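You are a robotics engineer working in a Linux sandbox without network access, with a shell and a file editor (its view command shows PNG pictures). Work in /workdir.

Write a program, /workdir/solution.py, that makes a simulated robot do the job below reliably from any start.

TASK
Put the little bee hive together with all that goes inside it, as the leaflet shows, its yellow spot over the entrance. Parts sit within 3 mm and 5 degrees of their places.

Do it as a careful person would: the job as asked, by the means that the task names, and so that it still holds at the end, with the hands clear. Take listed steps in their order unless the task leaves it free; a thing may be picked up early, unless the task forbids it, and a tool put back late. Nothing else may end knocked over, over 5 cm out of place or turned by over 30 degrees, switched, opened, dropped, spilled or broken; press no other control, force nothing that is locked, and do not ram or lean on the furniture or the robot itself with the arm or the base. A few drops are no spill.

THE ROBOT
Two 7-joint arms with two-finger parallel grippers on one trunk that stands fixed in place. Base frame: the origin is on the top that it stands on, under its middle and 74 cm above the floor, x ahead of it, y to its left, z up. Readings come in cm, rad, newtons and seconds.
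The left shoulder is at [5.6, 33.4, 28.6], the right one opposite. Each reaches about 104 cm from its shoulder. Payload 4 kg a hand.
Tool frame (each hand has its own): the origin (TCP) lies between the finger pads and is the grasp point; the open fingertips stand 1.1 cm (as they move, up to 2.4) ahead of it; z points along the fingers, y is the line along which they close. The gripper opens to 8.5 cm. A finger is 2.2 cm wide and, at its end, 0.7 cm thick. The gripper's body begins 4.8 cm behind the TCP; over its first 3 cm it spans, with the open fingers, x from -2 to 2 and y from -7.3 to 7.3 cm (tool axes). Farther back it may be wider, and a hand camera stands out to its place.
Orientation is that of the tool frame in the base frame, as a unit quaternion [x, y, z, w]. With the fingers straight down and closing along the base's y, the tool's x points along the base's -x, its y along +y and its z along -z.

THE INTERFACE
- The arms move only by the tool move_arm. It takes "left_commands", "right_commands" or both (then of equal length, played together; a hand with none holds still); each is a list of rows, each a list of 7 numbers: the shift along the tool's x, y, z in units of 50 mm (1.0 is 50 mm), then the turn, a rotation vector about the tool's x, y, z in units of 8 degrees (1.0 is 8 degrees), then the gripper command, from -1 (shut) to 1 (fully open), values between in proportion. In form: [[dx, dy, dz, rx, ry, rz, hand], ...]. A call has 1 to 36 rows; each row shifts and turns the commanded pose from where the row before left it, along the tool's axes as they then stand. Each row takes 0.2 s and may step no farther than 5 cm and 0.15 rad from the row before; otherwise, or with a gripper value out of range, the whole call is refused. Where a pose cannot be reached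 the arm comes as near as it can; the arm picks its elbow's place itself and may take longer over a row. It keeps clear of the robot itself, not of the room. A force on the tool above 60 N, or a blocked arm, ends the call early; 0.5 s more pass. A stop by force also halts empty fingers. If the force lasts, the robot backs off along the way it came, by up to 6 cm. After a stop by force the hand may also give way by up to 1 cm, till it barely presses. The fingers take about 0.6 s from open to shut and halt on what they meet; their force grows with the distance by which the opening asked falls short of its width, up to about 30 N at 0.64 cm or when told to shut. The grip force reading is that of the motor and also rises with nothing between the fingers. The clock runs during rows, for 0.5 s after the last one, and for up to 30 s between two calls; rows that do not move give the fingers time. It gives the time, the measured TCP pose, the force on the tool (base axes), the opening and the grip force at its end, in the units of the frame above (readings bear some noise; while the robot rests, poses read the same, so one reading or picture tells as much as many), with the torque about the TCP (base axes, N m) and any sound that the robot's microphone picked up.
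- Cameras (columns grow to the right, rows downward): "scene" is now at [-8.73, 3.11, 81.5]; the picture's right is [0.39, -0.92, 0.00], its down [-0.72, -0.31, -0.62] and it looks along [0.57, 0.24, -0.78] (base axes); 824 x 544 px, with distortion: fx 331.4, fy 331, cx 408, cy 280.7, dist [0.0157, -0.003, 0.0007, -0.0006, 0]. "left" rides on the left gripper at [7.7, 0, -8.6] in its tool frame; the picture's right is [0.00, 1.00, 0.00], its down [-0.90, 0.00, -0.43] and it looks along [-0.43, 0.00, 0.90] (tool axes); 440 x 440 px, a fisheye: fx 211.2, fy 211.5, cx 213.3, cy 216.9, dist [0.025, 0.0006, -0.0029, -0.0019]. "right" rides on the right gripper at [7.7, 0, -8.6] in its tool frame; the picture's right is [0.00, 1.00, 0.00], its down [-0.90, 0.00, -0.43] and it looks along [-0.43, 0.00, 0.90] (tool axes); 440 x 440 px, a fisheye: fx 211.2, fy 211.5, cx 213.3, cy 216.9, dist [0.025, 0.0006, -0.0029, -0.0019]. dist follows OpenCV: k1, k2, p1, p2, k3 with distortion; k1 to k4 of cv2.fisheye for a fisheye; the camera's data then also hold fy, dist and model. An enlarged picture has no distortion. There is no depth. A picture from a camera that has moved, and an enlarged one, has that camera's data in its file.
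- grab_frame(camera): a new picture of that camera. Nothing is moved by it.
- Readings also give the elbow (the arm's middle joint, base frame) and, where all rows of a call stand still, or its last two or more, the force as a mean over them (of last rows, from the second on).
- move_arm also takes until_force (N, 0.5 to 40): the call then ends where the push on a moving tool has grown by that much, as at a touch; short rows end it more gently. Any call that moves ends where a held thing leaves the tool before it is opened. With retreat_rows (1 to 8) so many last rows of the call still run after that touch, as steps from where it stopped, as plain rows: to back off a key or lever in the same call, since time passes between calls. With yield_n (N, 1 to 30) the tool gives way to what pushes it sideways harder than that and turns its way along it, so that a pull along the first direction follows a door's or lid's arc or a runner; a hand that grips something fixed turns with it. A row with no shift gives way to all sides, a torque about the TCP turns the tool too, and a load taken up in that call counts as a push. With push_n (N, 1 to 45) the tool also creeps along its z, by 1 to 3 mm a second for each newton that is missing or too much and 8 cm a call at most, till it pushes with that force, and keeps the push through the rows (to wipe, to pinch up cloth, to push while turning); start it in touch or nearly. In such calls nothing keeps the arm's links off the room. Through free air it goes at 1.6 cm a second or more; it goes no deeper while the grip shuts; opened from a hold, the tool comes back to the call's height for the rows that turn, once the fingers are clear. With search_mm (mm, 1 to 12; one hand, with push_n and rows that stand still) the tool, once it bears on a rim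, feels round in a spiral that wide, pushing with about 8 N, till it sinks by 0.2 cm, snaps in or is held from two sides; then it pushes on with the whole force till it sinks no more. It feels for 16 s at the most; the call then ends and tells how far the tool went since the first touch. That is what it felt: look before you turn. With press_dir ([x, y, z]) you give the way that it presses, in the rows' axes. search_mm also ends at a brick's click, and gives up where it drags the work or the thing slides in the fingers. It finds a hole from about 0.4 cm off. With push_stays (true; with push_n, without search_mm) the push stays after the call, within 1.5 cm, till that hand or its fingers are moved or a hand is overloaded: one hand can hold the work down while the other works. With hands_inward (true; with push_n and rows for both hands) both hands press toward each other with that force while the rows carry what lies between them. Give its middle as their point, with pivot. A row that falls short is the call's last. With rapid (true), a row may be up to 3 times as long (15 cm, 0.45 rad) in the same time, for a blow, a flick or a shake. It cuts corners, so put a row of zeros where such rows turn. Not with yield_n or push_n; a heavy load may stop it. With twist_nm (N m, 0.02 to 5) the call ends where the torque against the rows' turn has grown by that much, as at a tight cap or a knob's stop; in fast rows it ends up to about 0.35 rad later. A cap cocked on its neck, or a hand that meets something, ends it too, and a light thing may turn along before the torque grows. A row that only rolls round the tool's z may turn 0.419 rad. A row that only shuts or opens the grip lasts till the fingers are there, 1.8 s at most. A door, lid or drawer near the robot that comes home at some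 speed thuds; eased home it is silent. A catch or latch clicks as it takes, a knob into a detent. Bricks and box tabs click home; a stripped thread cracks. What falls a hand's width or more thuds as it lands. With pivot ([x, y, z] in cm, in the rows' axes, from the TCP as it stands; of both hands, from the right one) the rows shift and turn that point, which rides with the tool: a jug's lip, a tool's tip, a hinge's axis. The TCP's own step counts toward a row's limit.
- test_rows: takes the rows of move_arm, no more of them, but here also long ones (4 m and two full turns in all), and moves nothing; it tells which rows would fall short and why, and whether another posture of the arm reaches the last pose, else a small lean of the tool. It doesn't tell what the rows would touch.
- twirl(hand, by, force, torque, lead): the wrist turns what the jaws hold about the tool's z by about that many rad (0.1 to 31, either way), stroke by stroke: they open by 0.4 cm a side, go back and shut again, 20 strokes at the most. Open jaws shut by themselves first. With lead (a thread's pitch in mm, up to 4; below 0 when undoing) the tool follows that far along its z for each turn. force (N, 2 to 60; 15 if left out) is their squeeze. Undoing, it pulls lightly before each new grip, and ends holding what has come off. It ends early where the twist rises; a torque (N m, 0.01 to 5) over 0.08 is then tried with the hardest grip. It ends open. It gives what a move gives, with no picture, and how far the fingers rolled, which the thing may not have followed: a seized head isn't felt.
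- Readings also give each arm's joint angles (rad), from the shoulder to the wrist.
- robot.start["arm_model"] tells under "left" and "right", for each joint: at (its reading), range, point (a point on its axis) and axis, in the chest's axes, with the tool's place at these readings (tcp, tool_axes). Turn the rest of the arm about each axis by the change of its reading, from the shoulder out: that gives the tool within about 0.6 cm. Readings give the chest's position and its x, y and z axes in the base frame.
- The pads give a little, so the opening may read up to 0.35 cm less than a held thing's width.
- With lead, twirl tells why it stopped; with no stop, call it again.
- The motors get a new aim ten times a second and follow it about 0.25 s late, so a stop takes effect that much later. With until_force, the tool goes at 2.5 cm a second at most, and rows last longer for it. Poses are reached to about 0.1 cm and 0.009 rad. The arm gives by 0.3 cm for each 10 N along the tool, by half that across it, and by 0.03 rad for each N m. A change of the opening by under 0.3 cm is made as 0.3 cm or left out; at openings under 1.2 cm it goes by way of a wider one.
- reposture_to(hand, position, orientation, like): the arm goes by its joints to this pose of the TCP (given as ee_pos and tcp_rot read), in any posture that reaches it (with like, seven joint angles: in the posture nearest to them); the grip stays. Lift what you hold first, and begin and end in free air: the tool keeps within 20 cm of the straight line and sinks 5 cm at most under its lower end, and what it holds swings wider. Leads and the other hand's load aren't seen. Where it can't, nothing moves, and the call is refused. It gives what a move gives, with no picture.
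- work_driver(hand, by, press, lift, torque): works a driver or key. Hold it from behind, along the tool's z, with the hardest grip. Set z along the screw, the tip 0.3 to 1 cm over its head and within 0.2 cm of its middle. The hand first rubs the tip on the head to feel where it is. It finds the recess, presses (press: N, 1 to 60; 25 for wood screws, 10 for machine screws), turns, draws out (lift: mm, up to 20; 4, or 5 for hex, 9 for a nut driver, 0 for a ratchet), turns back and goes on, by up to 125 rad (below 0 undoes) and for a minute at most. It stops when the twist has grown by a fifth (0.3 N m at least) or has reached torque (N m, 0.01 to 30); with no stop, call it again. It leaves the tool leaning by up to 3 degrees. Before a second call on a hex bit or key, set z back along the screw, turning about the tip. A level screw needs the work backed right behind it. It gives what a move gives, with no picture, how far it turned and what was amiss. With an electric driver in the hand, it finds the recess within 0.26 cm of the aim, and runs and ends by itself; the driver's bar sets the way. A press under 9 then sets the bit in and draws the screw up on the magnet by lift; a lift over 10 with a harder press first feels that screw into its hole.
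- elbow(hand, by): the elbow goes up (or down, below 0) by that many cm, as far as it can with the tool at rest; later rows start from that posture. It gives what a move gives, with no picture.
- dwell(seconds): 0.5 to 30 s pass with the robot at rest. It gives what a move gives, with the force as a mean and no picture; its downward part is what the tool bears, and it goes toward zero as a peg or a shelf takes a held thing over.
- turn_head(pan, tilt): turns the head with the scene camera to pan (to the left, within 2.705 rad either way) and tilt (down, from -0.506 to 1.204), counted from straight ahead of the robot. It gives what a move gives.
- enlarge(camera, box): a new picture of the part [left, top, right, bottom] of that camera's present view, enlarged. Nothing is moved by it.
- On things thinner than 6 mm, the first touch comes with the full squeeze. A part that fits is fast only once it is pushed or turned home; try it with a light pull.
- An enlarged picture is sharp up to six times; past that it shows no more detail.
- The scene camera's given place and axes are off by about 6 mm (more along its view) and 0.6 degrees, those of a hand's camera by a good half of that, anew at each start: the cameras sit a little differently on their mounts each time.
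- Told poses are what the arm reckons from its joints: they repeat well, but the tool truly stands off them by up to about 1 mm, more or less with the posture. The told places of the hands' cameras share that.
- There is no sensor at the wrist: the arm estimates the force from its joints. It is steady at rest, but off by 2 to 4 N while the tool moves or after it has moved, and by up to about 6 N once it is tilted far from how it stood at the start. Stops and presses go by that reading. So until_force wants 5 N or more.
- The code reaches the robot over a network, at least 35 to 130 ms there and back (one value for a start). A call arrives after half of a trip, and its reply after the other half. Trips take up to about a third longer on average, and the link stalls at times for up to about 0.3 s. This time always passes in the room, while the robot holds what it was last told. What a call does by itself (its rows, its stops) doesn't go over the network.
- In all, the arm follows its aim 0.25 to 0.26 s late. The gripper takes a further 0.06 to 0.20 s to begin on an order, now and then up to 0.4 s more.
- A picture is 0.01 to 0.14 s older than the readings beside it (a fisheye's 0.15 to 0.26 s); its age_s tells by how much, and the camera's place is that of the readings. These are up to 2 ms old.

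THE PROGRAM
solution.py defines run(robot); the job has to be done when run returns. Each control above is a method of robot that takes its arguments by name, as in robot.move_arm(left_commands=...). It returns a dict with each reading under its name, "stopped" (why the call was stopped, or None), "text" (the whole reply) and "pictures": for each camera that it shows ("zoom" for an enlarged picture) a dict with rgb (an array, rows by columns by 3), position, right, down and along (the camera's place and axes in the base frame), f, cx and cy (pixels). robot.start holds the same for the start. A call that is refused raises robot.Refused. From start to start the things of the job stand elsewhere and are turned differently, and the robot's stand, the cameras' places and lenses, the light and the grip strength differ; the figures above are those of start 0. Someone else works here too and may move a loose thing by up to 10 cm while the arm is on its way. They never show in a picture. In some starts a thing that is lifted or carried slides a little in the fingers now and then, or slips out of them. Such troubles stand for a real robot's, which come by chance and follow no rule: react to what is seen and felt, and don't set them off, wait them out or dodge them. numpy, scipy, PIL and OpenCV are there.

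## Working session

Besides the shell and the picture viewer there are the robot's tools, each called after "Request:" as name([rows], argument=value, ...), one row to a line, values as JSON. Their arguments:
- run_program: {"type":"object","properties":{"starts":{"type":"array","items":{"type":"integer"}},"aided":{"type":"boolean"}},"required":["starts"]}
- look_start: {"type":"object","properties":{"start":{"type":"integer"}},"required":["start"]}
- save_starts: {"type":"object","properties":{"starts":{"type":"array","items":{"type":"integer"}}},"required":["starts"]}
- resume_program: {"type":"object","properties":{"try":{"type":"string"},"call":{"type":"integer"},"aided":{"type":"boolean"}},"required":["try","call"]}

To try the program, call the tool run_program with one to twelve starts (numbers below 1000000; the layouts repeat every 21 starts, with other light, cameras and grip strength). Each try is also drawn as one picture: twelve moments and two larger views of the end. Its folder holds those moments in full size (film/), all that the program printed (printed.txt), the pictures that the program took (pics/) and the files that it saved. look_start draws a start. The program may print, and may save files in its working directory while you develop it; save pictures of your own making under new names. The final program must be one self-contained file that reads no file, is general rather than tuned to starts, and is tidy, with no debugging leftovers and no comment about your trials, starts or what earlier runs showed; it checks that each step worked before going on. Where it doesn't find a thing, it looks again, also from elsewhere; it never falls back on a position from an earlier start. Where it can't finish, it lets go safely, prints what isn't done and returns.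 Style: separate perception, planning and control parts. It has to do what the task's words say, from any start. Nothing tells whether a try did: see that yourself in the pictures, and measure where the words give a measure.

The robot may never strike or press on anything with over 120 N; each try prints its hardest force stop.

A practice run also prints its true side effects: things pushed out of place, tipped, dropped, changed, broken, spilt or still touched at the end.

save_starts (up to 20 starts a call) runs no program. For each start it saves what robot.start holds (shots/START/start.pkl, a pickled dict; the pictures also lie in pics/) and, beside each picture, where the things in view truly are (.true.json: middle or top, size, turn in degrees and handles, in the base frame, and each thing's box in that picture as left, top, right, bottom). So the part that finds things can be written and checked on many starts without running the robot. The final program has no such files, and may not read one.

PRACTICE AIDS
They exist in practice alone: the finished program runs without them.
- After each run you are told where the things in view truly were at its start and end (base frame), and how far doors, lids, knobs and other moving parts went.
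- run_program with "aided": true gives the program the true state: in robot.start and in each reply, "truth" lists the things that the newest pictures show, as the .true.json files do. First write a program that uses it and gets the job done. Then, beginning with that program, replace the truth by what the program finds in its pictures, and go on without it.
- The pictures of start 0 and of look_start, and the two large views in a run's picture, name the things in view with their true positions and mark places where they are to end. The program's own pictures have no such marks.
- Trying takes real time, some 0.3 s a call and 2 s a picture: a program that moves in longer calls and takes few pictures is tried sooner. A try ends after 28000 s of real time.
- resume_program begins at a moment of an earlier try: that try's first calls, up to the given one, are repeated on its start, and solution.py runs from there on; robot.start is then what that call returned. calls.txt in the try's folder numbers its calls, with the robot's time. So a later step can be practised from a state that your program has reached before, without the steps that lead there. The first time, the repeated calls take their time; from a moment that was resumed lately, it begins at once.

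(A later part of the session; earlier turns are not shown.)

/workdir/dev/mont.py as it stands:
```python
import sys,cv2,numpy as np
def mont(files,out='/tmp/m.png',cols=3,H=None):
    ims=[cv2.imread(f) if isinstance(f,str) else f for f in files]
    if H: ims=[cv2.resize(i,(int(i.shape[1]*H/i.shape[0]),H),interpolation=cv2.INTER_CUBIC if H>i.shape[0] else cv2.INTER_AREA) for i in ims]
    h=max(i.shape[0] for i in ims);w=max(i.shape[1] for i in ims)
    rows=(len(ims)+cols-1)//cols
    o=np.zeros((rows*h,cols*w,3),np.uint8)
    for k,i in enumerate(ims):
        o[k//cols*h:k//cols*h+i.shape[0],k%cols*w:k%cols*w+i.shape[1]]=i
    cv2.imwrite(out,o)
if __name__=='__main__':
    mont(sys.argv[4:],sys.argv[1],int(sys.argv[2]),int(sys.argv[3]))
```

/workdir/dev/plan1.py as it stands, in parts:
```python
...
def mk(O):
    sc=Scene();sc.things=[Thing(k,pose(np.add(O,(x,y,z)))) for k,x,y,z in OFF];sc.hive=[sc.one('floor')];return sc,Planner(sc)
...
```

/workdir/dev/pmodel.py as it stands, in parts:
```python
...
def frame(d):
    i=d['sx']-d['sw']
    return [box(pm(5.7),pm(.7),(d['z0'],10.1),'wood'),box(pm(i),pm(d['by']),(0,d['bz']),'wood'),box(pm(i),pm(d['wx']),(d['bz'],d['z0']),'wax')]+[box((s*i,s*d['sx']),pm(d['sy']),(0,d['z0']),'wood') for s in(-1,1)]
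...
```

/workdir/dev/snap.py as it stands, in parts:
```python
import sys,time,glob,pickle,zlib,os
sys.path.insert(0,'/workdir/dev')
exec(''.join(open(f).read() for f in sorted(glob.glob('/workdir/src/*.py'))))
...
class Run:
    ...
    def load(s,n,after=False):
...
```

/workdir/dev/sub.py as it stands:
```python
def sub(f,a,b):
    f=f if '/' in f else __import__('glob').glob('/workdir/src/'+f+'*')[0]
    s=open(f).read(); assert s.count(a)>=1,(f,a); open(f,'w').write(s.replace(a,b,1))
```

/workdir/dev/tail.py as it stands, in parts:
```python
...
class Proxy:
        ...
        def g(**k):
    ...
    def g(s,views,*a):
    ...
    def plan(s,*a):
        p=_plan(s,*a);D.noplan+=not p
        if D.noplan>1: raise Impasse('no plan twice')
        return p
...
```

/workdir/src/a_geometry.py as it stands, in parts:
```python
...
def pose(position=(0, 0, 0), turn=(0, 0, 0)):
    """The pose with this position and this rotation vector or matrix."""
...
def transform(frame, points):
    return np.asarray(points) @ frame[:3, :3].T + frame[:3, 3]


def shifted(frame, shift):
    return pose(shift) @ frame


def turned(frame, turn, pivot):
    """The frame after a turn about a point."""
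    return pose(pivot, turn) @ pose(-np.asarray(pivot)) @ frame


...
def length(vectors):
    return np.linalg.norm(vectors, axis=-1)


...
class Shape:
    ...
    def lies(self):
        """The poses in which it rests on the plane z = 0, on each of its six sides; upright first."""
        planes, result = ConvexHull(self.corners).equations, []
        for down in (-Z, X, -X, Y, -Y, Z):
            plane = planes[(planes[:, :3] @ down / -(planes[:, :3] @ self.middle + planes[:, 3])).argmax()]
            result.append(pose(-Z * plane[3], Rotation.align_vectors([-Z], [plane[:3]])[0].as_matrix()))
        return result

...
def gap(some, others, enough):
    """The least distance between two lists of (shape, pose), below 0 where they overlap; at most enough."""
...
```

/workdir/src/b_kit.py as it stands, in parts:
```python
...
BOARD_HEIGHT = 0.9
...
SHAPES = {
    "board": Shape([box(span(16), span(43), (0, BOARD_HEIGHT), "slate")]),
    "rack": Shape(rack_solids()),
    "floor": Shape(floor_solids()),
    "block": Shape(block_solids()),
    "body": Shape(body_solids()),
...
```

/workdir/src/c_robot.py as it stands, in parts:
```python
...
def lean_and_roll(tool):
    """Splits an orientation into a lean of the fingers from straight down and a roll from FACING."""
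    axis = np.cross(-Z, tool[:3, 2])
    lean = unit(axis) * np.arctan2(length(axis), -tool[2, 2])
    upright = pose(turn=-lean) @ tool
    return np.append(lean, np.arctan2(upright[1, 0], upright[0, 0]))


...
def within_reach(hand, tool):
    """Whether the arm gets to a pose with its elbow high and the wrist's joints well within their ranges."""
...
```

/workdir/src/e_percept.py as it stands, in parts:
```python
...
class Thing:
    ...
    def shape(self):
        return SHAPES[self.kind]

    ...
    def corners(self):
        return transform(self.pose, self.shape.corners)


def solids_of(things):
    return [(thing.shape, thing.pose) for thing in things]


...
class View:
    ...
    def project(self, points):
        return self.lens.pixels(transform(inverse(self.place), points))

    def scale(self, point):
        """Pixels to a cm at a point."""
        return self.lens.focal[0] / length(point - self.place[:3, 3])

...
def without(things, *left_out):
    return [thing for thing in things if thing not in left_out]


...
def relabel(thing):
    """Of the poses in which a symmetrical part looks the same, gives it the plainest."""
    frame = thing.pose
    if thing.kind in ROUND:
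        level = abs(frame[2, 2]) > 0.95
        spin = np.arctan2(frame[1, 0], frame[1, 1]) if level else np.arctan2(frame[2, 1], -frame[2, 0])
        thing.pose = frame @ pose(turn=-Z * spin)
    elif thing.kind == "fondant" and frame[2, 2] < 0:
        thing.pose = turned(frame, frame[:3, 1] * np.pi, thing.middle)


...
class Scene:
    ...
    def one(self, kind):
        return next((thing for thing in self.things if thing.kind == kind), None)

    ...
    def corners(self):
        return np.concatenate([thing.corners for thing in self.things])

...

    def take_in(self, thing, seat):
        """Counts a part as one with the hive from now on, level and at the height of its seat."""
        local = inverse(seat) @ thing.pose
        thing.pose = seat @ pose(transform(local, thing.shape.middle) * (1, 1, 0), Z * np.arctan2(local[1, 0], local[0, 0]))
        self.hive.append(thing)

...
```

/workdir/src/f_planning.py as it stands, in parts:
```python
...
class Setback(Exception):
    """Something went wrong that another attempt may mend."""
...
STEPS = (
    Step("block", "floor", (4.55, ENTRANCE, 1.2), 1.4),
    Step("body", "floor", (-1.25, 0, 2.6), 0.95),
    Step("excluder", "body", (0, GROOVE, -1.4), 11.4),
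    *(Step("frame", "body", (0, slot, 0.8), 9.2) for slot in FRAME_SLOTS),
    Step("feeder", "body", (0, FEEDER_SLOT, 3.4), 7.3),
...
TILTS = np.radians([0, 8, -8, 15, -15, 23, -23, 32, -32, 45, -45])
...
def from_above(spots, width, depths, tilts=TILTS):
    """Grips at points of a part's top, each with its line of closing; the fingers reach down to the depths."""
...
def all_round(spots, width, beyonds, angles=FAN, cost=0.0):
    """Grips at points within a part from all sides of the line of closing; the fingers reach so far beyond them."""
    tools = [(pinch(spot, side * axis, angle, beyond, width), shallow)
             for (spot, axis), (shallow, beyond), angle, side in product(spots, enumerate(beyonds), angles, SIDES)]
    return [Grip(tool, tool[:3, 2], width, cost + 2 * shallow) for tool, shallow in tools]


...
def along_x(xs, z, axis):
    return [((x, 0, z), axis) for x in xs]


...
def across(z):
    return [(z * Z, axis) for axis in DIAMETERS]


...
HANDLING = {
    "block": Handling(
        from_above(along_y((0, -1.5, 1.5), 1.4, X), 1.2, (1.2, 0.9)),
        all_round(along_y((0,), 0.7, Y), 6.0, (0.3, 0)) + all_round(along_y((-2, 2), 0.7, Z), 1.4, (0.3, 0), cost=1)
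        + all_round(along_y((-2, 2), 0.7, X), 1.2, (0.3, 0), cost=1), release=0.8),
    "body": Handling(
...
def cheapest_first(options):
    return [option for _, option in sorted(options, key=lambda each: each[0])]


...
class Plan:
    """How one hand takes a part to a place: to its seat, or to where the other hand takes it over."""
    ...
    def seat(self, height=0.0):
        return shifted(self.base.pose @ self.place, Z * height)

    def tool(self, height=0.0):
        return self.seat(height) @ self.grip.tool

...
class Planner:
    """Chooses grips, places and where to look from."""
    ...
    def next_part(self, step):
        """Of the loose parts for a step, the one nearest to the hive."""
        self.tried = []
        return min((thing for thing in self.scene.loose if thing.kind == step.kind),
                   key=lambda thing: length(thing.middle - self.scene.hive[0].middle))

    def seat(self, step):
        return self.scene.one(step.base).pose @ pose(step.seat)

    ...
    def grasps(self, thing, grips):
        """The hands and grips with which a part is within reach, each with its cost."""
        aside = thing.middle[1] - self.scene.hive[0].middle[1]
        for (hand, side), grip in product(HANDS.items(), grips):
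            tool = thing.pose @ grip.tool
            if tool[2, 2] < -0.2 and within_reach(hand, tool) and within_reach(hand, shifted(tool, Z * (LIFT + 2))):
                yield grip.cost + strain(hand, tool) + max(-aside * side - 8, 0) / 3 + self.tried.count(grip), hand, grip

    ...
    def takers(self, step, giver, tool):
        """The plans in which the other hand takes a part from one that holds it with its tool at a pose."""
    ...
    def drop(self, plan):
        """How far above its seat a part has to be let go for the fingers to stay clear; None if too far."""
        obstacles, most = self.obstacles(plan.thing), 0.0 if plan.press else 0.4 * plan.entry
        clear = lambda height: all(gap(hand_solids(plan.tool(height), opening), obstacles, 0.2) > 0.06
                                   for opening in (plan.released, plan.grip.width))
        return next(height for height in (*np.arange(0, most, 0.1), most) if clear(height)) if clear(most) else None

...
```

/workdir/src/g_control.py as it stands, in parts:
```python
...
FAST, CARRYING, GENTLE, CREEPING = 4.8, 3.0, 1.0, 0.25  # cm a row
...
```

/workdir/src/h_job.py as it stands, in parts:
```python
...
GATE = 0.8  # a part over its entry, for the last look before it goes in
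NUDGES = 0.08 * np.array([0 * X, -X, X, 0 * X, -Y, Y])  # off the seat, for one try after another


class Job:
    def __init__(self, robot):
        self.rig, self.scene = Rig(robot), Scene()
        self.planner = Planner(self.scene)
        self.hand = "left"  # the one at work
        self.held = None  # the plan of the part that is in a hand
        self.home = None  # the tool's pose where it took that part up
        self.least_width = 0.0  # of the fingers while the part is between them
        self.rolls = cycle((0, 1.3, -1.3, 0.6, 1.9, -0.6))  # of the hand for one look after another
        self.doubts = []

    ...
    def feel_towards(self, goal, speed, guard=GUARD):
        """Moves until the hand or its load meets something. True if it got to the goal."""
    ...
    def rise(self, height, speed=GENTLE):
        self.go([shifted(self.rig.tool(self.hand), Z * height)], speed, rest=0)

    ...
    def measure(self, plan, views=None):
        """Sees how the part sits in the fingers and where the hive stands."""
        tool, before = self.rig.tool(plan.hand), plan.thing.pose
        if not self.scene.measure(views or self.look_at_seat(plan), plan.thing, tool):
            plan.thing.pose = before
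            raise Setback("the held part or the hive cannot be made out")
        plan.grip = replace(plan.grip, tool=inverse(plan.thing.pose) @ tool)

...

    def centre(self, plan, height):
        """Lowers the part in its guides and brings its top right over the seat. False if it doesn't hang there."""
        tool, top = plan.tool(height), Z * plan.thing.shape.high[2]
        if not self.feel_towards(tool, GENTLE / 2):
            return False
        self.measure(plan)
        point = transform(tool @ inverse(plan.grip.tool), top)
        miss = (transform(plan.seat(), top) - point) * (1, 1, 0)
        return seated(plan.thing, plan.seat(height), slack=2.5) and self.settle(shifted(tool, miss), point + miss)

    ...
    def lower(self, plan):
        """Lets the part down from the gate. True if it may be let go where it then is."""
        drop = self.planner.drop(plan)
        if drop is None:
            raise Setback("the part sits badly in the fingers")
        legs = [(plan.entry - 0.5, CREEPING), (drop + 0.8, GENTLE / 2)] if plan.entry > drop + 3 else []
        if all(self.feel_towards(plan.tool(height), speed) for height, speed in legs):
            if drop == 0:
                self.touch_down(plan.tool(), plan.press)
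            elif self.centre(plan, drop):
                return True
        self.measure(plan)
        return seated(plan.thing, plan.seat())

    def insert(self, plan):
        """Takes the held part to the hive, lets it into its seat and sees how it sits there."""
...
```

```bash
cd /workdir; cat dev/sub.py; cat dev/plan1.py; cat > /tmp/e.py <<'E'
import sys;sys.path.insert(0,'/workdir/dev')
from sub import sub
sub('h','''NUDGES = 0.08 * np.array([0 * X, -X, X, 0 * X, -Y, Y])  # off the seat, for one try after another
''','''NUDGES = 0.08 * np.array([0 * X, -X, X, 0 * X, -Y, Y])  # off the seat, for one try after another
SWING = 0.025  # of a part whose foot has caught in its guides
''')
sub('h','''            self.held = None
            raise Setback("the part slipped out")''','''            self.held = None
            self.scene.let_fall(plan.thing)
            raise Setback("the part slipped out")''')
sub('h','''    def centre(self, plan, height):''','''    def sink(self, goal, speed):
        """Lowers the part to a pose. False if it catches on the way."""
        return self.feel_towards(goal, speed) and self.rig.tool(self.hand)[2, 3] < goal[2, 3] + 0.3

    def slide(self, plan, height):
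        """Lets the part down in its guides; where its foot catches, swings that to one wall and then to the other."""
        if self.sink(plan.tool(height), GENTLE / 2):
            return True
        self.rise(0.8)
        self.measure(plan)
        axis = plan.seat()[:3, 1]
        away = -np.sign(np.cross(Z, plan.thing.pose[:3, 2]) @ axis)
        for side in (away, -away):
            above = plan.thing.pose[2, 3] - plan.seat()[2, 3]
            tools = [turned(tool, side * SWING * axis, tool[:3, 3]) for tool in (plan.tool(above), plan.tool(height))]
            if self.feel_towards(tools[0], GENTLE / 2) and self.sink(tools[1], CREEPING):
                return True
            self.rise(0.8)
            self.measure(plan)
        return False

    def centre(self, plan, height):''')
sub('h','''        legs = [(plan.entry - 0.5, CREEPING), (drop + 0.8, GENTLE / 2)] if plan.entry > drop + 3 else []
        if all(self.feel_towards(plan.tool(height), speed) for height, speed in legs):
''','''        if plan.entry < drop + 3 or self.sink(plan.tool(plan.entry - 0.5), CREEPING) and self.slide(plan, drop + 0.8):
''')
sub('e','''    elif thing.kind == "fondant" and frame[2, 2] < 0:''','''    elif thing.kind in ("fondant", "excluder") and frame[2, 2] < 0:''')
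sub('e','''    def take_in(self, thing, seat):''','''    def let_fall(self, thing):
        """Takes it that a part which has slipped out went straight down."""
        others = solids_of(without(self.things, thing))
        while thing.corners[:, 2].min() > 0.5 and gap([(thing.shape, shifted(thing.pose, -0.3 * Z))], others, 0) > -0.1:
            thing.pose = shifted(thing.pose, -0.3 * Z)

    def take_in(self, thing, seat):''')
sub('f','''        if all(within_reach(hand, tool) for tool in way[int(height <= start[2, 3]):]) \\
                and all(gap(load(tool), obstacles, margin + 0.1) >= margin for tool in way[1:]):''','''        reached = [within_reach(hand, tool) for tool in way]
        if reached[-1 if up[2, 3] == start[2, 3] else 0] and reached == sorted(reached) \\
                and all(gap(load(tool), obstacles, margin + 0.1) >= margin for tool in way[1:]):''')
E
python3 /tmp/e.py; python3 - <<'E'
exec(open('/workdir/dev/snap.py').read().split("if __name__")[0])
R=Run('015_start1010')
ims=[]
for n in (24,32):
    sc,V,t,d=R.load(n,True)
    for v in V:
        u=v.project(t.middle)*2;r=int(v.scale(t.middle)*t.shape.radius*1.1*2)
        ims.append(cv2.getRectSubPix(cv2.resize(v.rgb[...,::-1],None,fx=2,fy=2,interpolation=cv2.INTER_CUBIC),(2*r,2*r),tuple(map(float,u))))
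mont(ims[:6],'/tmp/m.png',3,450)
E
```

```text
def sub(f,a,b):
    f=f if '/' in f else __import__('glob').glob('/workdir/src/'+f+'*')[0]
    s=open(f).read(); assert s.count(a)>=1,(f,a); open(f,'w').write(s.replace(a,b,1))
import sys,time,glob
exec(''.join(open(f).read() for f in sorted(glob.glob('/workdir/src/*.py'))))
np.set_printoptions(precision=2,suppress=True,linewidth=170)
OFF=[('board',0,0,0),('rack',0,0,0),('body',-8.5,-27,.9),('floor',-4.75,0,.9),('roof',-8,29,.9),('crown',9,32,.9),('feeder',9,16,.9),('fondant',10,-12.5,.9),('excluder',8.5,-19,.9)]+[('frame',8.5,y,.9) for y in(-24,-29,-34,-39)]+[('block',11.5,-4.5,.9),('plug',11.5,4,1.1),('cork',11.5,9.2,.9)]
def mk(O):
    sc=Scene();sc.things=[Thing(k,pose(np.add(O,(x,y,z)))) for k,x,y,z in OFF];sc.hive=[sc.one('floor')];return sc,Planner(sc)
LR=lambda t:np.degrees(lean_and_roll(t))[[0,1,3]].round()
if __name__=='__main__':
  for O in((63,13,0),(58,13,0),(58,18,0)):
    sc,P=mk(O);hand='left'
    cur={h:P.post(h) for h in HANDS};print(O)
    for st in STEPS:
        t0=time.time();th=P.next_part(st);p=P.plan(st,th);t1=time.time()
        if p.hand!=hand: route(hand,cur[hand],P.post(hand),lambda t:hand_solids(t,8.5),P.obstacles(),4);cur[hand]=P.post(hand)
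        hand=p.hand;oth=hand_solids(cur[other_hand(hand)],8.5)
        w1=route(hand,cur[hand],p.drawn_back(p.grasp),lambda t:hand_solids(t,p.opening),P.obstacles()+oth,4)
        w2=route(hand,shifted(p.grasp,2*Z),p.tool(st.entry+APPROACH),p.load,P.obstacles(th)+oth,2.4,2)
        print(' %-8s %-5s'%(st.kind,hand),p.taker is None,'lean',LR(p.grasp),'->',LR(p.tool()),'at',p.grip.tool[:3,3].round(1),'open %.2f drop %.1f'%(p.opening,P.drop(p)),'z',[round(w[2,3]) for w in w1],[round(w[2,3]) for w in w2],'wr %.0f'%max(length(wrist_of(w)-shoulder(hand)) for w in w1+w2),'t %.1f %.1f'%(t1-t0,time.time()-t1),end=' ')
        th.pose=p.seat();print('OVERLAP' if overlaps(th,sc.things) else '');sc.hive.append(th);cur[hand]=p.drawn_back(p.tool())
```

View /tmp/m.png

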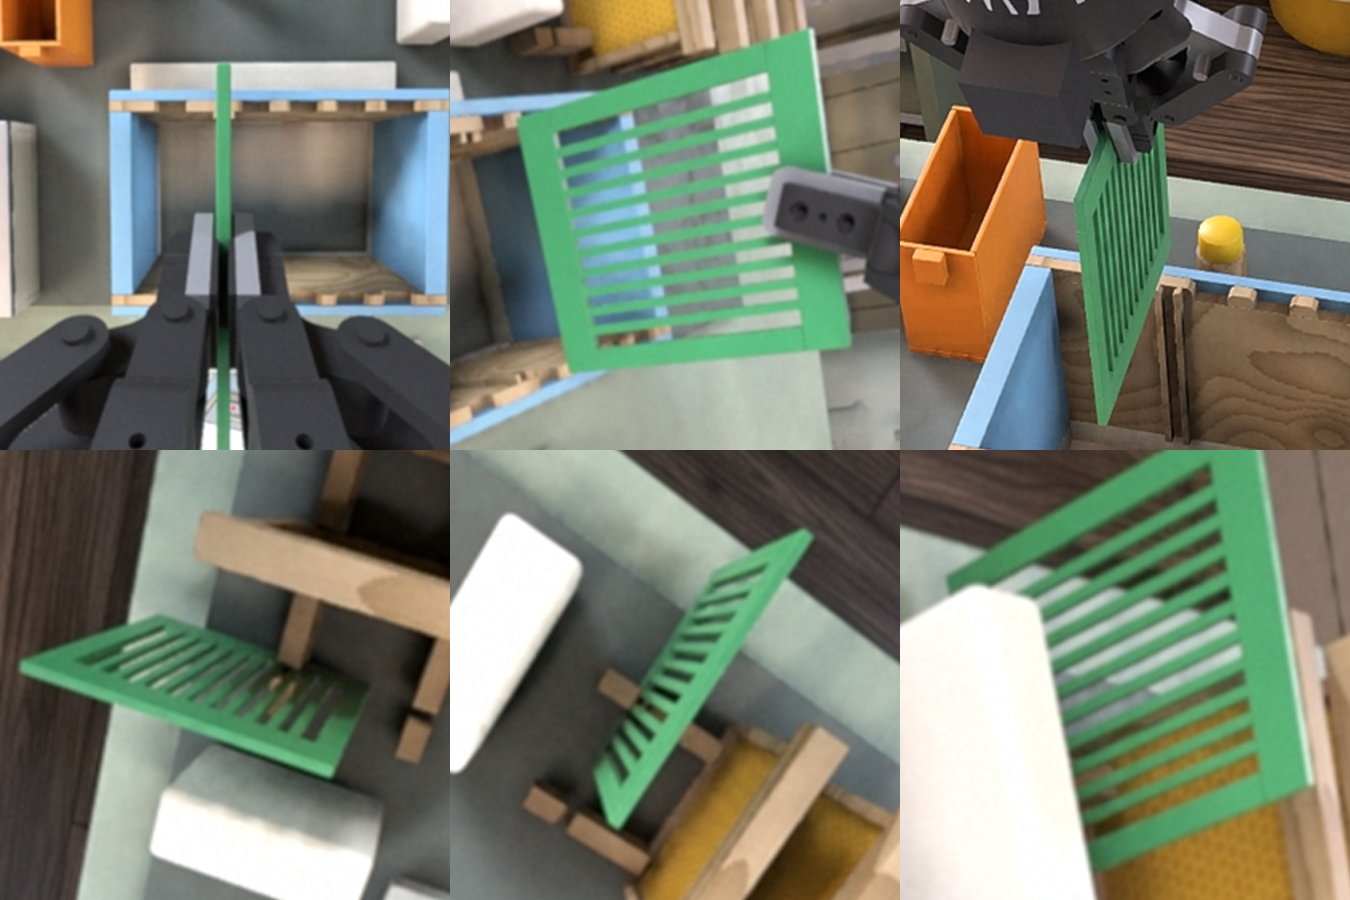

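```bash
cd /workdir; export OMP_NUM_THREADS=1 OPENBLAS_NUM_THREADS=1; (timeout 560 python3 dev/plan2.py 1 6 block frame cork plug > /tmp/a.txt 2>&1 &) ; timeout 560 python3 dev/plan2.py 1 6 feeder fondant crown roof body > /tmp/b.txt 2>&1; sleep 5; cat /tmp/a.txt /tmp/b.txt | sed 's/FAIL(plan/F(/g'
```

```text
0 block lie 0 3s l8>8 F( [14. -9.]) l15>15 l0>0 l0>0 l8>8
0 block lie 1 5s F( [15. -6.]) l0>46,48>0 l0>60,30>15 l15>32,48>0 l0>46,44>15 l0>47,44>15
0 block lie 3 4s l45>45 l45>45 l15>80,46>32 l58>32 l15>60,39>23 l0>55,43>8
0 block lie 5 4s l15>87,78>15 l0>92,88>0 l15>74,85>8 F( [ 7. -6.]) l0>94,86>0 l0>92,83>8
3 frame lie 0 2s l8>8 r8>8 r15>15 r15>15 r8>8 r15>15
3 frame lie 1 5s r6>45,46>0 l76>8 r39>45 r6>45,46>0 r6>45,46>0 r6>45,46>0
3 frame lie 3 4s r0>39,51>0 r0>50,40>0 r0>34,56>0 r0>50,40>0 r0>34,56>0 r0>50,40>0
3 frame lie 5 4s r0>90,90>0 r0>90,90>0 r15>86,80>0 r0>90,90>0 r0>89,91>0 r0>95,85>0
6 frame lie 0 2s r0>0 r0>0 r0>0 r0>0 r0>0 r0>0
6 frame lie 1 7s r6>45,46>0 r6>45,46>0 r6>45,46>0 l76>8 l52>32 r6>45,46>0
6 frame lie 3 4s r0>50,40>0 r0>49,46>23 r0>39,51>0 r0>47,46>0 r0>50,40>0 r0>50,40>0
6 frame lie 5 6s r0>91,89>0 r0>90,90>0 r0>84,96>0 r0>90,90>0 r0>90,90>0 r0>84,96>0
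10 cork lie 0 4s l15>15 l0>0 l15>15 l0>0 l0>0 l0>0
10 cork lie 1 8s l15>37,53>15 l67>23 l0>44,48>15 l15>37,53>15 l0>46,45>8 l0>44,48>15
10 cork lie 5 8s l0>80,77>23 l0>85,82>15 l15>78,76>23 l15>64,95>15 l0>85,82>15 l0>85,75>23
11 plug lie 0 4s l8>8 l0>0 l0>0 l8>8 l0>0 l0>0
11 plug lie 1 14s F( [13.  0.]) F( [7. 5.]) F( [ 6. -0.]) l56>15 F( [12.  1.]) F( [6. 1.])
11 plug lie 5 7s l0>82,90>8 l0>87,93>0 l0>84,88>8 l15>81,92>8 l0>87,93>0 l0>84,88>8
1 body lie 0 2s r0>0 r0>0 r0>0 r0>0 r0>0 r0>0
1 body lie 1 13s l58>32 F( [-10. -25.]) F( [-11. -24.]) r60>82,69>0 r60>82,69>0 r58>29,22>23
1 body lie 3 4s F( [ -6. -29.]) r60>71,80>0 r58>32 r75>15 l67>23 l75>15
1 body lie 5 6s r0>92,88>0 r0>87,93>0 r0>93,87>0 r0>86,94>0 r0>87,93>0 r0>93,87>0
7 feeder lie 0 2s l0>0 l15>15 l0>0 l0>0 l0>0 l0>0
7 feeder lie 1 5s l75>8 l7>34,41>15 l7>29,39>23 l8>32,27>23 l7>34,41>15 l7>34,33>23
7 feeder lie 3 4s l0>41,49>32 l0>46,46>23 l15>37,48>23 l15>31,65>23 l0>37,57>32 l0>39,52>32
7 feeder lie 5 5s l0>73,84>23 l60>63,74>15 l0>84,74>23 l0>73,84>23 l0>79,89>15 l0>84,74>23
8 fondant lie 0 5s r32>32 r15>15 l8>8 r32>32 r15>15 r23>23
8 fondant lie 1 5s r45>45 l30>43,63>15 r30>26,34>0 r15>44,52>0 l30>26,25>15 r45>45
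8 fondant lie 3 12s l15>30,54>23 r15>49,37>15 l0>39,54>23 l15>31,65>23 l0>75,22>8 l0>30,66>45
9 crown lie 0 2s l0>0 l0>0 l0>0 l0>0 l0>0 l0>0
9 crown lie 1 22s l30>58,67>0 l45>45 l30>54,66>8 l45>30,25>32 l30>43,77>0 F( [ 7. 30.])
9 crown lie 3 4s l30>53,67>0 l30>70,50>0 l30>51,61>8 l30>53,67>0 F( [ 5. 25.]) F( [ 4. 17.])
9 crown lie 5 6s l0>92,88>0 l0>92,88>0 l0>94,79>8 l0>87,93>0 l0>87,93>0 l0>85,92>8
12 roof lie 0 1s l0>0 l0>0 l0>0 l0>0 l0>0 l0>0
12 roof lie 1 1s F( [-7. 26.]) l60>66,83>8 F( [-4. 29.]) F( [-10.  25.]) F( [-5. 24.]) F( [-14.  22.])
12 roof lie 3 5s l75>15 l60>73,85>8 l75>15 F( [-9. 19.]) l67>23 l67>23
12 roof lie 5 6s l0>86,81>15 l0>90,86>8 l0>87,79>15 l0>87,79>15 l0>86,87>8 l0>86,81>15
```

```bash
cd /workdir; cat > dev/plan4.py <<'E'
import sys;sys.path.insert(0,'/workdir/dev')
from plan1 import *
rs=np.random.default_rng(int(sys.argv[1]));N=int(sys.argv[2]);k=int(sys.argv[3]);li=int(sys.argv[4])
def state(O,k):
    sc,P=mk(O)
    for st in STEPS[:k]:
        th=P.next_part(st);th.pose=P.seat(st);sc.hive.append(th)
    return sc,P
st=STEPS[k];lie=SHAPES[st.kind].lies[li]
for n in range(N):
    O=[(63,13,0),(58,13,0),(58,18,0)][n%3];sc,P=state(O,k);th=P.next_part(st);home=th.middle
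    for _ in range(300):
        c=home+(P.seat(st)[:3,3]-home)*rs.uniform(0,1)+rs.normal(0,4,3);c[2]=BOARD_HEIGHT;h=rs.uniform(0,2*np.pi)
        th.pose=pose(c,Z*h)@pose(-transform(lie,th.shape.middle)*(1,1,0))@lie
        if (abs((th.middle-O)[:2])<(15,42)).all() and gap(solids_of([th]),solids_of(t for t in sc.things if t is not th and t.kind!='board'),1)>0.2: break
    relabel(th);H=HANDLING[st.kind];t0=time.time()
    p=P.plan(st,th);t1=time.time()-t0
    G=cheapest_first((c,Plan(th,hd,g,sc.one('board'))) for c,hd,g in P.grasps(th,H.pinches+H.grips))
    ok=list(islice(filter(P.can_take,G),40)) if not p else []
    print(O,(th.middle-O)[:2].round(1),'axis',th.pose[:3,2].round(1),bool(p),'%.1fs'%t1,len(G),len(ok),[(g.hand[0],g.grip.width,round(np.degrees(length(lean_and_roll(g.grasp)[:3]))),len(list(islice(P.takers(st,g,g.grasp),3)))) for g in ok[:40:3]],flush=True)
E
export OMP_NUM_THREADS=1 OPENBLAS_NUM_THREADS=1; (python3 dev/plan4.py 2 12 0 3 > /tmp/a.txt &); python3 dev/plan4.py 1 12 11 1; cat /tmp/a.txt
```

```text
(63, 13, 0) [5.8 1.9] axis [-0.2  0.9  0.3] False 6.1s 552 0 []
(58, 13, 0) [10.9 -3.9] axis [-0.8 -0.5  0.3] False 6.4s 569 0 []
(58, 18, 0) [6.9 3.2] axis [ 0.4 -0.9  0.3] False 1.4s 372 0 []
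(63, 13, 0) [13.8  1.8] axis [-0.9 -0.4  0.3] False 6.3s 482 0 []
(58, 13, 0) [14.7  2.5] axis [ 0.6 -0.7  0.3] False 0.5s 217 0 []
(58, 18, 0) [ 7.1 -1.8] axis [0.2 0.9 0.3] True 3.4s 576 0 []
(63, 13, 0) [9.3 0.3] axis [-0.9  0.4  0.3] False 3.6s 420 0 []
(58, 13, 0) [ 7.3 -6.1] axis [-0.9  0.4  0.3] False 9.6s 723 0 []
(58, 18, 0) [7.  4.7] axis [ 0.9 -0.2  0.3] False 0.5s 176 0 []
(63, 13, 0) [ 6.9 -2.9] axis [-0.2 -0.9  0.3] False 3.1s 562 0 []
(58, 13, 0) [ 6.1 -0.5] axis [0.5 0.8 0.3] False 2.3s 444 0 []
(58, 18, 0) [8.2 6.6] axis [-0.9  0.3  0.3] False 6.6s 544 0 []
(63, 13, 0) [ 6.3 -6.1] axis [ 0.6 -0.8  0. ] True 0.9s 94 0 []
(58, 13, 0) [ 6.3 -6.9] axis [-0.9  0.4  0. ] True 0.7s 160 0 []
(58, 18, 0) [ 8.2 -3.2] axis [-0.9 -0.4  0. ] True 0.2s 84 0 []
(63, 13, 0) [ 9.7 -0.2] axis [ 0.8 -0.6  0. ] True 0.5s 84 0 []
(58, 13, 0) [ 6.1 -1. ] axis [-0.4 -0.9  0. ] True 1.4s 228 0 []
(58, 18, 0) [ 8.3 -7.5] axis [ 0.9 -0.4  0. ] True 0.6s 136 0 []
(63, 13, 0) [6.6 0.8] axis [-0.2  1.   0. ] True 0.4s 122 0 []
(58, 13, 0) [ 9.6 -3.4] axis [-0.9  0.3  0. ] True 0.7s 148 0 []
(58, 18, 0) [ 8.7 -5.2] axis [0.9 0.5 0. ] True 0.5s 104 0 []
(63, 13, 0) [  4.2 -14.2] axis [ 0. -1.  0.] False 0.6s 170 0 []
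(58, 13, 0) [ 5.3 -0.9] axis [-1.  -0.3  0. ] True 0.2s 134 0 []
(58, 18, 0) [ 7.8 -3.7] axis [-0.3 -0.9  0. ] True 1.4s 228 0 []
```

```bash
cd /workdir; grep -h -E 'recover True (plug|cork|block|excluder|frame|fondant|feeder|crown|roof|body)' runs/01[2-5]_*/log.txt | sed 's/moved.*ev/ev/' | cut -c1-190
```

```text
 428.2   #60 recover True fondant [41.46 14.17  5.87] [ 23.3 -23.5 -88. ] ev 0.50 [0.42, 0.5, 0.67, 0.43]  true [73.0, 0.5, 4.3] y90.0 t0 err [-31.54  13.67   1.57] cpu 15.9
 526.7   #63 recover True fondant [41.54 14.35  5.64] [ 22.3 -22.9 -88. ] ev 0.61 [0.77, 0.68, 0.68, 0.47]  true [73.0, 0.5, 4.3] y90.0 t0 err [-31.46  13.85   1.34] cpu 16.2
 625.0   #66 recover True fondant [41.56 14.36  5.62] [ 22.7 -23.  -88.1] ev 0.60 [0.78, 0.69, 0.67, 0.47]  true [73.0, 0.5, 4.3] y90.0 t0 err [-31.44  13.86   1.32] cpu 16.2
 661.6   #67 recover True fondant [41.4  16.76  5.76] [ 22.6 -23.  -88. ] ev 0.52 [0.47, 0.6, 0.61, 0.39]  true [73.0, 0.5, 4.3] y90.0 t0 err [-31.6   16.26   1.46] cpu 14.5
 755.1   #70 recover True fondant [41.77 16.71  5.51] [-29.4 -29.3  86.2] ev 0.64 [0.78, 0.5, 0.74, 0.43]  true [73.0, 0.5, 4.3] y90.0 t0 err [-31.23  16.21   1.21] cpu 14.3
 812.3   #72 recover True fondant [45.14 35.12  4.3 ] [-0.  -0.  90.2] ev 0.44 [0.34, 0.46, 0.52, 0.54, 0.27, 0.45]  true [73.0, 0.5, 4.3] y90.0 t0 err [-27.86  34.62  -0.  ] cpu 17.6
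 908.8   #75 recover True fondant [54.61 54.    4.14] [   0.8   -0.5 -179.2] ev 0.54 [0.27, 0.72, 0.55, 0.0]  true [73.0, 0.5, 4.3] y90.0 t0 err [-18.39  53.5   -0.16] cpu 14.2
 438.6   #60 recover True fondant [42.6  37.88  3.53] [-12.9 -11.7  90.2] ev 0.55 [0.67, 0.76, 0.5, 0.26]  true [73.0, 0.5, 4.3] y90.0 t0 err [-30.4   37.38  -0.77] cpu 15.9
 474.7   #61 recover True fondant [42.32 37.2   4.01] [-0.8 -1.5 90.4] ev 0.54 [0.65, 0.78, 0.54, 0.28]  true [73.0, 0.5, 4.3] y90.0 t0 err [-30.68  36.7   -0.29] cpu 17.2
 513.9   #62 recover True fondant [42.75 37.79  3.48] [  8.7  -7.3 -89.3] ev 0.53 [0.62, 0.69, 0.55, 0.3]  true [73.0, 0.5, 4.3] y90.0 t0 err [-30.25  37.29  -0.82] cpu 16.5
 545.4   #63 recover True fondant [42.78 37.83  3.18] [  9.2  -9.2 -88.9] ev 0.52 [0.52, 0.7, 0.57, 0.28]  true [73.0, 0.5, 4.3] y90.0 t0 err [-30.22  37.33  -1.12] cpu 16.1
 582.5   #64 recover True fondant [42.79 38.09  3.15] [  9.9  -7.6 -89.2] ev 0.55 [0.69, 0.73, 0.54, 0.29]  true [73.0, 0.5, 4.3] y90.0 t0 err [-30.21  37.59  -1.15] cpu 15.9
 617.9   #65 recover True fondant [42.72 37.78  3.39] [ 10.5 -10.5 -88.8] ev 0.55 [0.66, 0.76, 0.55, 0.28]  true [73.0, 0.5, 4.3] y90.0 t0 err [-30.28  37.28  -0.91] cpu 16.4
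 648.0   #66 recover True fondant [42.6  37.82  3.51] [ 12.2 -12.  -88.7] ev 0.54 [0.63, 0.75, 0.5, 0.29]  true [73.0, 0.5, 4.3] y90.0 t0 err [-30.4   37.32  -0.79] cpu 14.9
 617.2   #91 recover True plug [69.64 21.85  3.06] [-0.6 -0.1 -0. ] ev 0.67 [0.75, 0.67, 0.61, 0.0]  true [70.6, 22.0, 4.1] y93.0 t75 err [-0.96 -0.15 -1.04] cpu 12.4
 662.8   #95 recover True plug [60.16 18.3   3.87] [  -0.5 -173.1   -7.9] ev 0.50 [0.57, 0.46, 0.72, 0.0]  true [61.0, 17.9, 3.2] y86.0 t90 err [-0.84  0.4   0.67] cpu 12.3
 694.1   #96 recover True plug [60.05 17.73  4.58] [  -0.5 -173.9  -10. ] ev 0.67 [0.0, 0.66, 0.71, 0.0]  true [61.0, 17.9, 3.2] y86.0 t90 err [-0.95 -0.17  1.38] cpu 12.5
 719.1   #97 recover True plug [59.78 18.    4.39] [  0.1 178.7  -9.2] ev 0.65 [0.7, 0.59, 0.0, 0.0]  true [61.0, 17.9, 3.2] y86.0 t90 err [-1.22  0.1   1.19] cpu 12.6
 750.7   #98 recover True plug [60.07 17.67  4.43] [  -0.8 -172.9  -13.9] ev 0.66 [0.75, 0.61, 0.55, 0.0]  true [61.0, 17.9, 3.2] y86.0 t90 err [-0.93 -0.23  1.23] cpu 13.1
 781.5   #99 recover True plug [60.03 17.71  4.63] [  -0.5 -173.8  -10.6] ev 0.74 [0.0, 0.76, 0.7, 0.0]  true [61.0, 17.9, 3.2] y86.0 t90 err [-0.97 -0.19  1.43] cpu 13.2
 599.7   #88 recover True plug [69.44 21.86  3.04] [-1.5 -0.1 -0. ] ev 0.82 [0.83, 0.82, 0.81, 0.0]  true [69.4, 21.9, 3.0] y90.0 t0 err [ 0.04 -0.04  0.04] cpu 13.2
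 664.7   #94 recover True plug [69.35 21.84  3.1 ] [-0.6  2.9  0. ] ev 0.79 [0.83, 0.83, 0.74, 0.0]  true [69.4, 21.9, 3.0] y89.0 t0 err [-0.05 -0.06  0.1 ] cpu 12.1
 777.0   #108 recover True plug [69.42 21.87  3.07] [ 0.3 -0.1  0. ] ev 0.83 [0.86, 0.82, 0.82, 0.0]  true [69.4, 21.9, 3.0] y90.0 t0 err [ 0.02 -0.03  0.07] cpu 11.5
 842.3   #114 recover True plug [69.39 21.81  3.06] [-1.7  0.1  0. ] ev 0.83 [0.9, 0.8, 0.81, 0.0]  true [69.4, 21.9, 3.0] y117.0 t0 err [-0.01 -0.09  0.06] cpu 11.7
 925.6   #119 recover True plug [69.54 21.92  3.08] [-0.4 -0.7 -0. ] ev 0.79 [0.84, 0.8, 0.76, 0.0]  true [69.5, 22.0, 3.0] y116.0 t0 err [ 0.04 -0.08  0.08] cpu 11.5
 992.3   #125 recover True plug [69.46 21.88  3.05] [-0.3  0.9  0. ] ev 0.77 [0.76, 0.74, 0.81, 0.0]  true [69.5, 22.0, 3.0] y124.0 t0 err [-0.04 -0.12  0.05] cpu 12.6
 188.8   #20 recover True excluder [66.82 -1.17  6.95] [-0.   0.  -0.5] ev 0.72 [0.92, 0.9, 0.56, 0.85]  true [66.8, -1.0, 7.0] y90.0 t0 err [ 0.02 -0.17 -0.05] cpu 17.7
 753.2   #109 recover True roof [50.05 41.92  4.5 ] [0.  0.  0.5] ev 0.80 [0.92, 0.91, 0.74, 0.71]  true [50.0, 41.9, 4.5] y90.0 t0 err [ 0.05  0.02 -0.  ] cpu 22.6
 937.8   #131 recover True roof [50.02 41.91  4.5 ] [0.  0.  0.1] ev 0.79 [0.94, 0.86, 0.73, 0.7]  true [50.1, 41.9, 4.5] y90.0 t0 err [-0.08  0.01  0.  ] cpu 19.0
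1179.5   #163 recover True roof [52.06 13.13 16.25] [ 0.2 -0.  -0. ] ev 0.87 [0.86, 0.86, 0.87, 0.88]  true [52.0, 13.1, 16.3] y90.0 t0 err [ 0.06  0.03 -0.05] cpu 20.4
 110.0   #6 recover True block [63.17  8.56  2.82] [   0.8   -0.  -179.1] ev 0.86 [0.93, 0.86, 0.84, 0.83]  true [63.2, 8.5, 2.8] y91.0 t0 err [-0.03  0.06  0.02] cpu 24.3
 212.3   #17 recover True body [57.05 13.06  8.53] [-0.1  0.  -0.1] ev 0.85 [0.86, 0.85, 0.79, 0.9]  true [57.1, 13.0, 8.5] y90.0 t0 err [-0.05  0.06  0.03] cpu 19.3
 371.1   #37 recover True frame [ 71.44 -15.94   5.95] [-0.   0.   0.6] ev 0.84 [0.92, 0.87, 0.7, 0.84]  true [71.4, -16.0, 6.0] y91.0 t0 err [ 0.04  0.06 -0.05] cpu 16.9
 459.7   #48 recover True frame [ 69.77 -17.52   8.26] [  -0.    -0.2 -177.5] ev 0.88 [0.88, 0.93, 0.83, 0.89]  true [69.7, -17.5, 8.4] y92.0 t0 err [ 0.07 -0.02 -0.14] cpu 17.2
 550.6   #59 recover True frame [ 71.68 -24.22   5.94] [   0.1  -33.9 -176.6] ev 0.88 [0.93, 0.94, 0.81, 0.82]  true [71.7, -24.3, 6.0] y90.0 t22 err [-0.02  0.08 -0.06] cpu 18.1
 656.0   #70 recover True feeder [56.87 18.95 10.62] [  0.   -0.1 179.7] ev 0.79 [0.7, 0.83, 0.75, 0.84]  true [56.9, 18.9, 10.7] y90.0 t0 err [-0.03  0.05 -0.08] cpu 16.4
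 710.3   #74 recover True fondant [57.13 18.93 10.64] [ -1.   -3.4 179.8] ev 0.87 [0.87, 0.83, 0.9, 0.91]  true [57.2, 18.8, 10.7] y90.0 t0 err [-0.07  0.13 -0.06] cpu 17.1
 772.6   #78 recover True crown [70.06 43.31  2.75] [-0.   0.   0.6] ev 0.81 [0.8, 0.86, 0.8, 0.76]  true [70.1, 43.3, 2.8] y91.0 t0 err [-0.04  0.01 -0.05] cpu 18.7
 865.6   #89 recover True cork [57.29 18.12 16.06] [  32.8    1.6 -171.4] ev 0.82 [0.78, 0.73, 0.88, 0.88]  true [57.3, 18.1, 16.0] y90.0 t23 err [-0.01  0.02  0.06] cpu 21.5
 953.1   #100 recover True plug [57.1   9.72 16.13] [  91.5   20.9 -128.5] ev 0.74 [0.72, 0.71, 0.74, 0.83]  true [57.2, 9.7, 16.1] y103.0 t71 err [-0.1   0.02  0.03] cpu 18.5
1053.5   #111 recover True roof [55.07 40.82  4.5 ] [0.  0.  0.1] ev 0.86 [0.93, 0.88, 0.84, 0.82]  true [55.1, 40.8, 4.5] y90.0 t0 err [-0.03  0.02 -0.  ] cpu 19.8
 116.6   #6 recover True block [59.26 13.9   2.76] [-0.6 -2.2  1. ] ev 0.84 [0.92, 0.87, 0.81, 0.79]  true [59.2, 14.0, 2.8] y91.0 t0 err [ 0.06 -0.1  -0.04] cpu 23.5
 324.0   #32 recover True excluder [71.11 -0.95  6.95] [  0.6 180.   -0. ] ev 0.71 [0.72, 0.78, 0.61, 0.82]  true [71.1, -1.0, 7.0] y90.0 t0 err [ 0.01  0.05 -0.05] cpu 19.6
 626.5   #73 recover True feeder [56.61 31.73  4.65] [ 0.  0. -3.] ev 0.77 [0.8, 0.7, 0.74, 0.86]  true [56.5, 31.7, 4.7] y87.0 t0 err [ 0.11  0.03 -0.05] cpu 16.9
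 653.3   #74 recover True feeder [56.58 31.7   4.65] [ 0.  0. -3.] ev 0.78 [0.76, 0.76, 0.76, 0.83]  true [56.5, 31.7, 4.7] y87.0 t0 err [ 0.08 -0.   -0.05] cpu 16.8
 117.2   #6 recover True block [69.66  8.4   1.6 ] [ -0.    0.  179.9] ev 0.74 [0.98, 0.92, 0.55, 0.63]  true [69.7, 8.4, 1.6] y90.0 t0 err [-0.04  0.    0.  ] cpu 23.4
 107.4   #6 recover True block [65.87  8.81  1.5 ] [  0.3 -90.    0.3] ev 0.89 [0.94, 0.87, 0.84, 0.9]  true [65.9, 8.7, 1.5] y90.0 t90 err [-0.03  0.11 -0.  ] cpu 24.8
 249.1   #21 recover True body [51.19  0.62  8.01] [13.2  0.1 -0.5] ev 0.83 [0.8, 0.83, 0.82, 0.86]  true [51.2, 0.6, 8.0] y89.0 t13 err [-0.01  0.02  0.01] cpu 19.8
 338.9   #32 recover True excluder [52.19 -4.94  1.1 ] [ 74.  -61.4 -61.4] ev 0.81 [0.91, 0.8, 0.0, 0.71]  true [52.1, -4.9, 1.1] y-79.0 t90 err [ 0.09 -0.04  0.  ] cpu 19.7
 367.1   #33 recover True excluder [52.22 -4.91  1.1 ] [ 74.  -61.3 -61.3] ev 0.84 [0.87, 0.92, 0.0, 0.75]  true [52.1, -4.9, 1.1] y-79.0 t90 err [ 0.12 -0.01  0.  ] cpu 18.9
 583.9   #65 recover True feeder [66.89 29.05  4.65] [   0.     0.  -179.9] ev 0.86 [0.86, 0.9, 0.82, 0.87]  true [67.0, 28.9, 4.7] y90.0 t0 err [-0.11  0.15 -0.05] cpu 17.1
 682.6   #76 recover True fondant [69.46 11.54  4.3 ] [   0.    -0.  -170.6] ev 0.88 [0.96, 0.92, 0.79, 0.85]  true [69.4, 11.6, 4.3] y99.0 t180 err [ 0.06 -0.06 -0.  ] cpu 17.0
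 787.8   #87 recover True crown [51.45 13.15 15.85] [ 0.1 -4.3  0.9] ev 0.90 [0.91, 0.89, 0.91, 0.9]  true [51.5, 13.1, 15.8] y91.0 t4 err [-0.05  0.05  0.05] cpu 20.1
 876.0   #98 recover True cork [54.22 16.27 16.81] [ 68.9  69.3 -69.1] ev 0.75 [0.75, 0.67, 0.87, 0.74]  true [54.3, 16.2, 16.8] y0.0 t90 err [-0.08  0.07  0.01] cpu 22.1
 985.0   #104 recover True cork [54.22 16.23 16.79] [ 69.3  69.  -69.6] ev 0.75 [0.67, 0.73, 0.89, 0.74]  true [54.3, 16.2, 16.8] y0.0 t90 err [-0.08  0.03 -0.01] cpu 21.5
1112.3   #117 recover True plug [51.77 10.22 14.68] [-1.1  0.2  0. ] ev 0.85 [0.96, 0.9, 0.76, 0.85]  true [51.8, 10.2, 14.7] y112.0 t0 err [-0.03  0.02 -0.02] cpu 16.8
1162.8   #121 recover True roof [49.66 41.94  4.5 ] [-0.   0.   0.7] ev 0.75 [0.9, 0.9, 0.64, 0.63]  true [49.8, 41.9, 4.5] y91.0 t0 err [-0.14  0.04  0.  ] cpu 19.9
```

```bash
cd /workdir; cat > /tmp/e.py <<'E'
import sys;sys.path.insert(0,'/workdir/dev')
from sub import sub
sub('f','''        all_round(across(1.2), 1.2, (0.6, 0.3)) + all_round(across(0.55), 0.9, (0.4,), cost=3), spins=4, release=0.8),''',
'''        all_round(across(1.2), 1.2, (0.6, 0.1)) + all_round(across(1.0), 1.2, (0.3,), cost=2), spins=4, release=0.8),''')
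sub('f','''        from_above(along_x((0, -2, 2), 7.5, Y), 4.2, (1.6, 0.8)),''','''        from_above(along_x((0, -2, 2), 7.5, Y), 4.2, (1.6, 0.8))
        + from_above(along_x((-5.2, 5.2), 7.5, X), 1.0, (1.3, 0.9), cost=6),''')
sub('f','''def from_above(spots, width, depths, tilts=TILTS):''','''def from_above(spots, width, depths, tilts=TILTS, cost=0.0):''')
sub('f','''-Z, width, 4 * abs(tilt) + 1.5 * min(rank, 2) + 3 * shallow)''','''-Z, width, cost + 4 * abs(tilt) + 1.5 * min(rank, 2) + 3 * shallow)''')
E
python3 /tmp/e.py
export OMP_NUM_THREADS=1 OPENBLAS_NUM_THREADS=1; python3 dev/plan4.py 1 12 11 1; python3 - <<'E'
exec(open('/workdir/dev/snap.py').read().split("if __name__")[0])
R=Run('015_start1010');sc,V,t,d=R.load(74,True);P=Planner(sc);p=P.plan(STEPS[7],t)
print(p and (p.hand,p.grip.width,p.opening,np.degrees(lean_and_roll(p.grasp)),P.drop(p),p.taker))
E
```

```text
(63, 13, 0) [5.8 1.9] axis [-0.2  0.9  0.3] False 6.2s 553 0 []
(58, 13, 0) [10.9 -3.9] axis [-0.8 -0.5  0.3] True 7.3s 569 0 []
(58, 18, 0) [6.9 3.2] axis [ 0.4 -0.9  0.3] False 1.4s 377 0 []
(63, 13, 0) [13.8  1.8] axis [-0.9 -0.4  0.3] False 6.2s 482 0 []
(58, 13, 0) [14.7  2.5] axis [ 0.6 -0.7  0.3] True 1.1s 216 0 []
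(58, 18, 0) [ 7.1 -1.8] axis [0.2 0.9 0.3] True 3.3s 575 0 []
(63, 13, 0) [9.3 0.3] axis [-0.9  0.4  0.3] False 3.5s 436 0 []
(58, 13, 0) [ 7.3 -6.1] axis [-0.9  0.4  0.3] True 9.3s 729 0 []
(58, 18, 0) [7.  4.7] axis [ 0.9 -0.2  0.3] True 1.0s 174 0 []
(63, 13, 0) [ 6.9 -2.9] axis [-0.2 -0.9  0.3] True 3.4s 563 0 []
(58, 13, 0) [ 6.1 -0.5] axis [0.5 0.8 0.3] False 2.4s 439 0 []
(58, 18, 0) [8.2 6.6] axis [-0.9  0.3  0.3] True 6.5s 546 0 []
('left', 1.0, 3.0, array([ 0.  ,  0.  , -0.  , 87.01]), np.float64(0.5), None)
```

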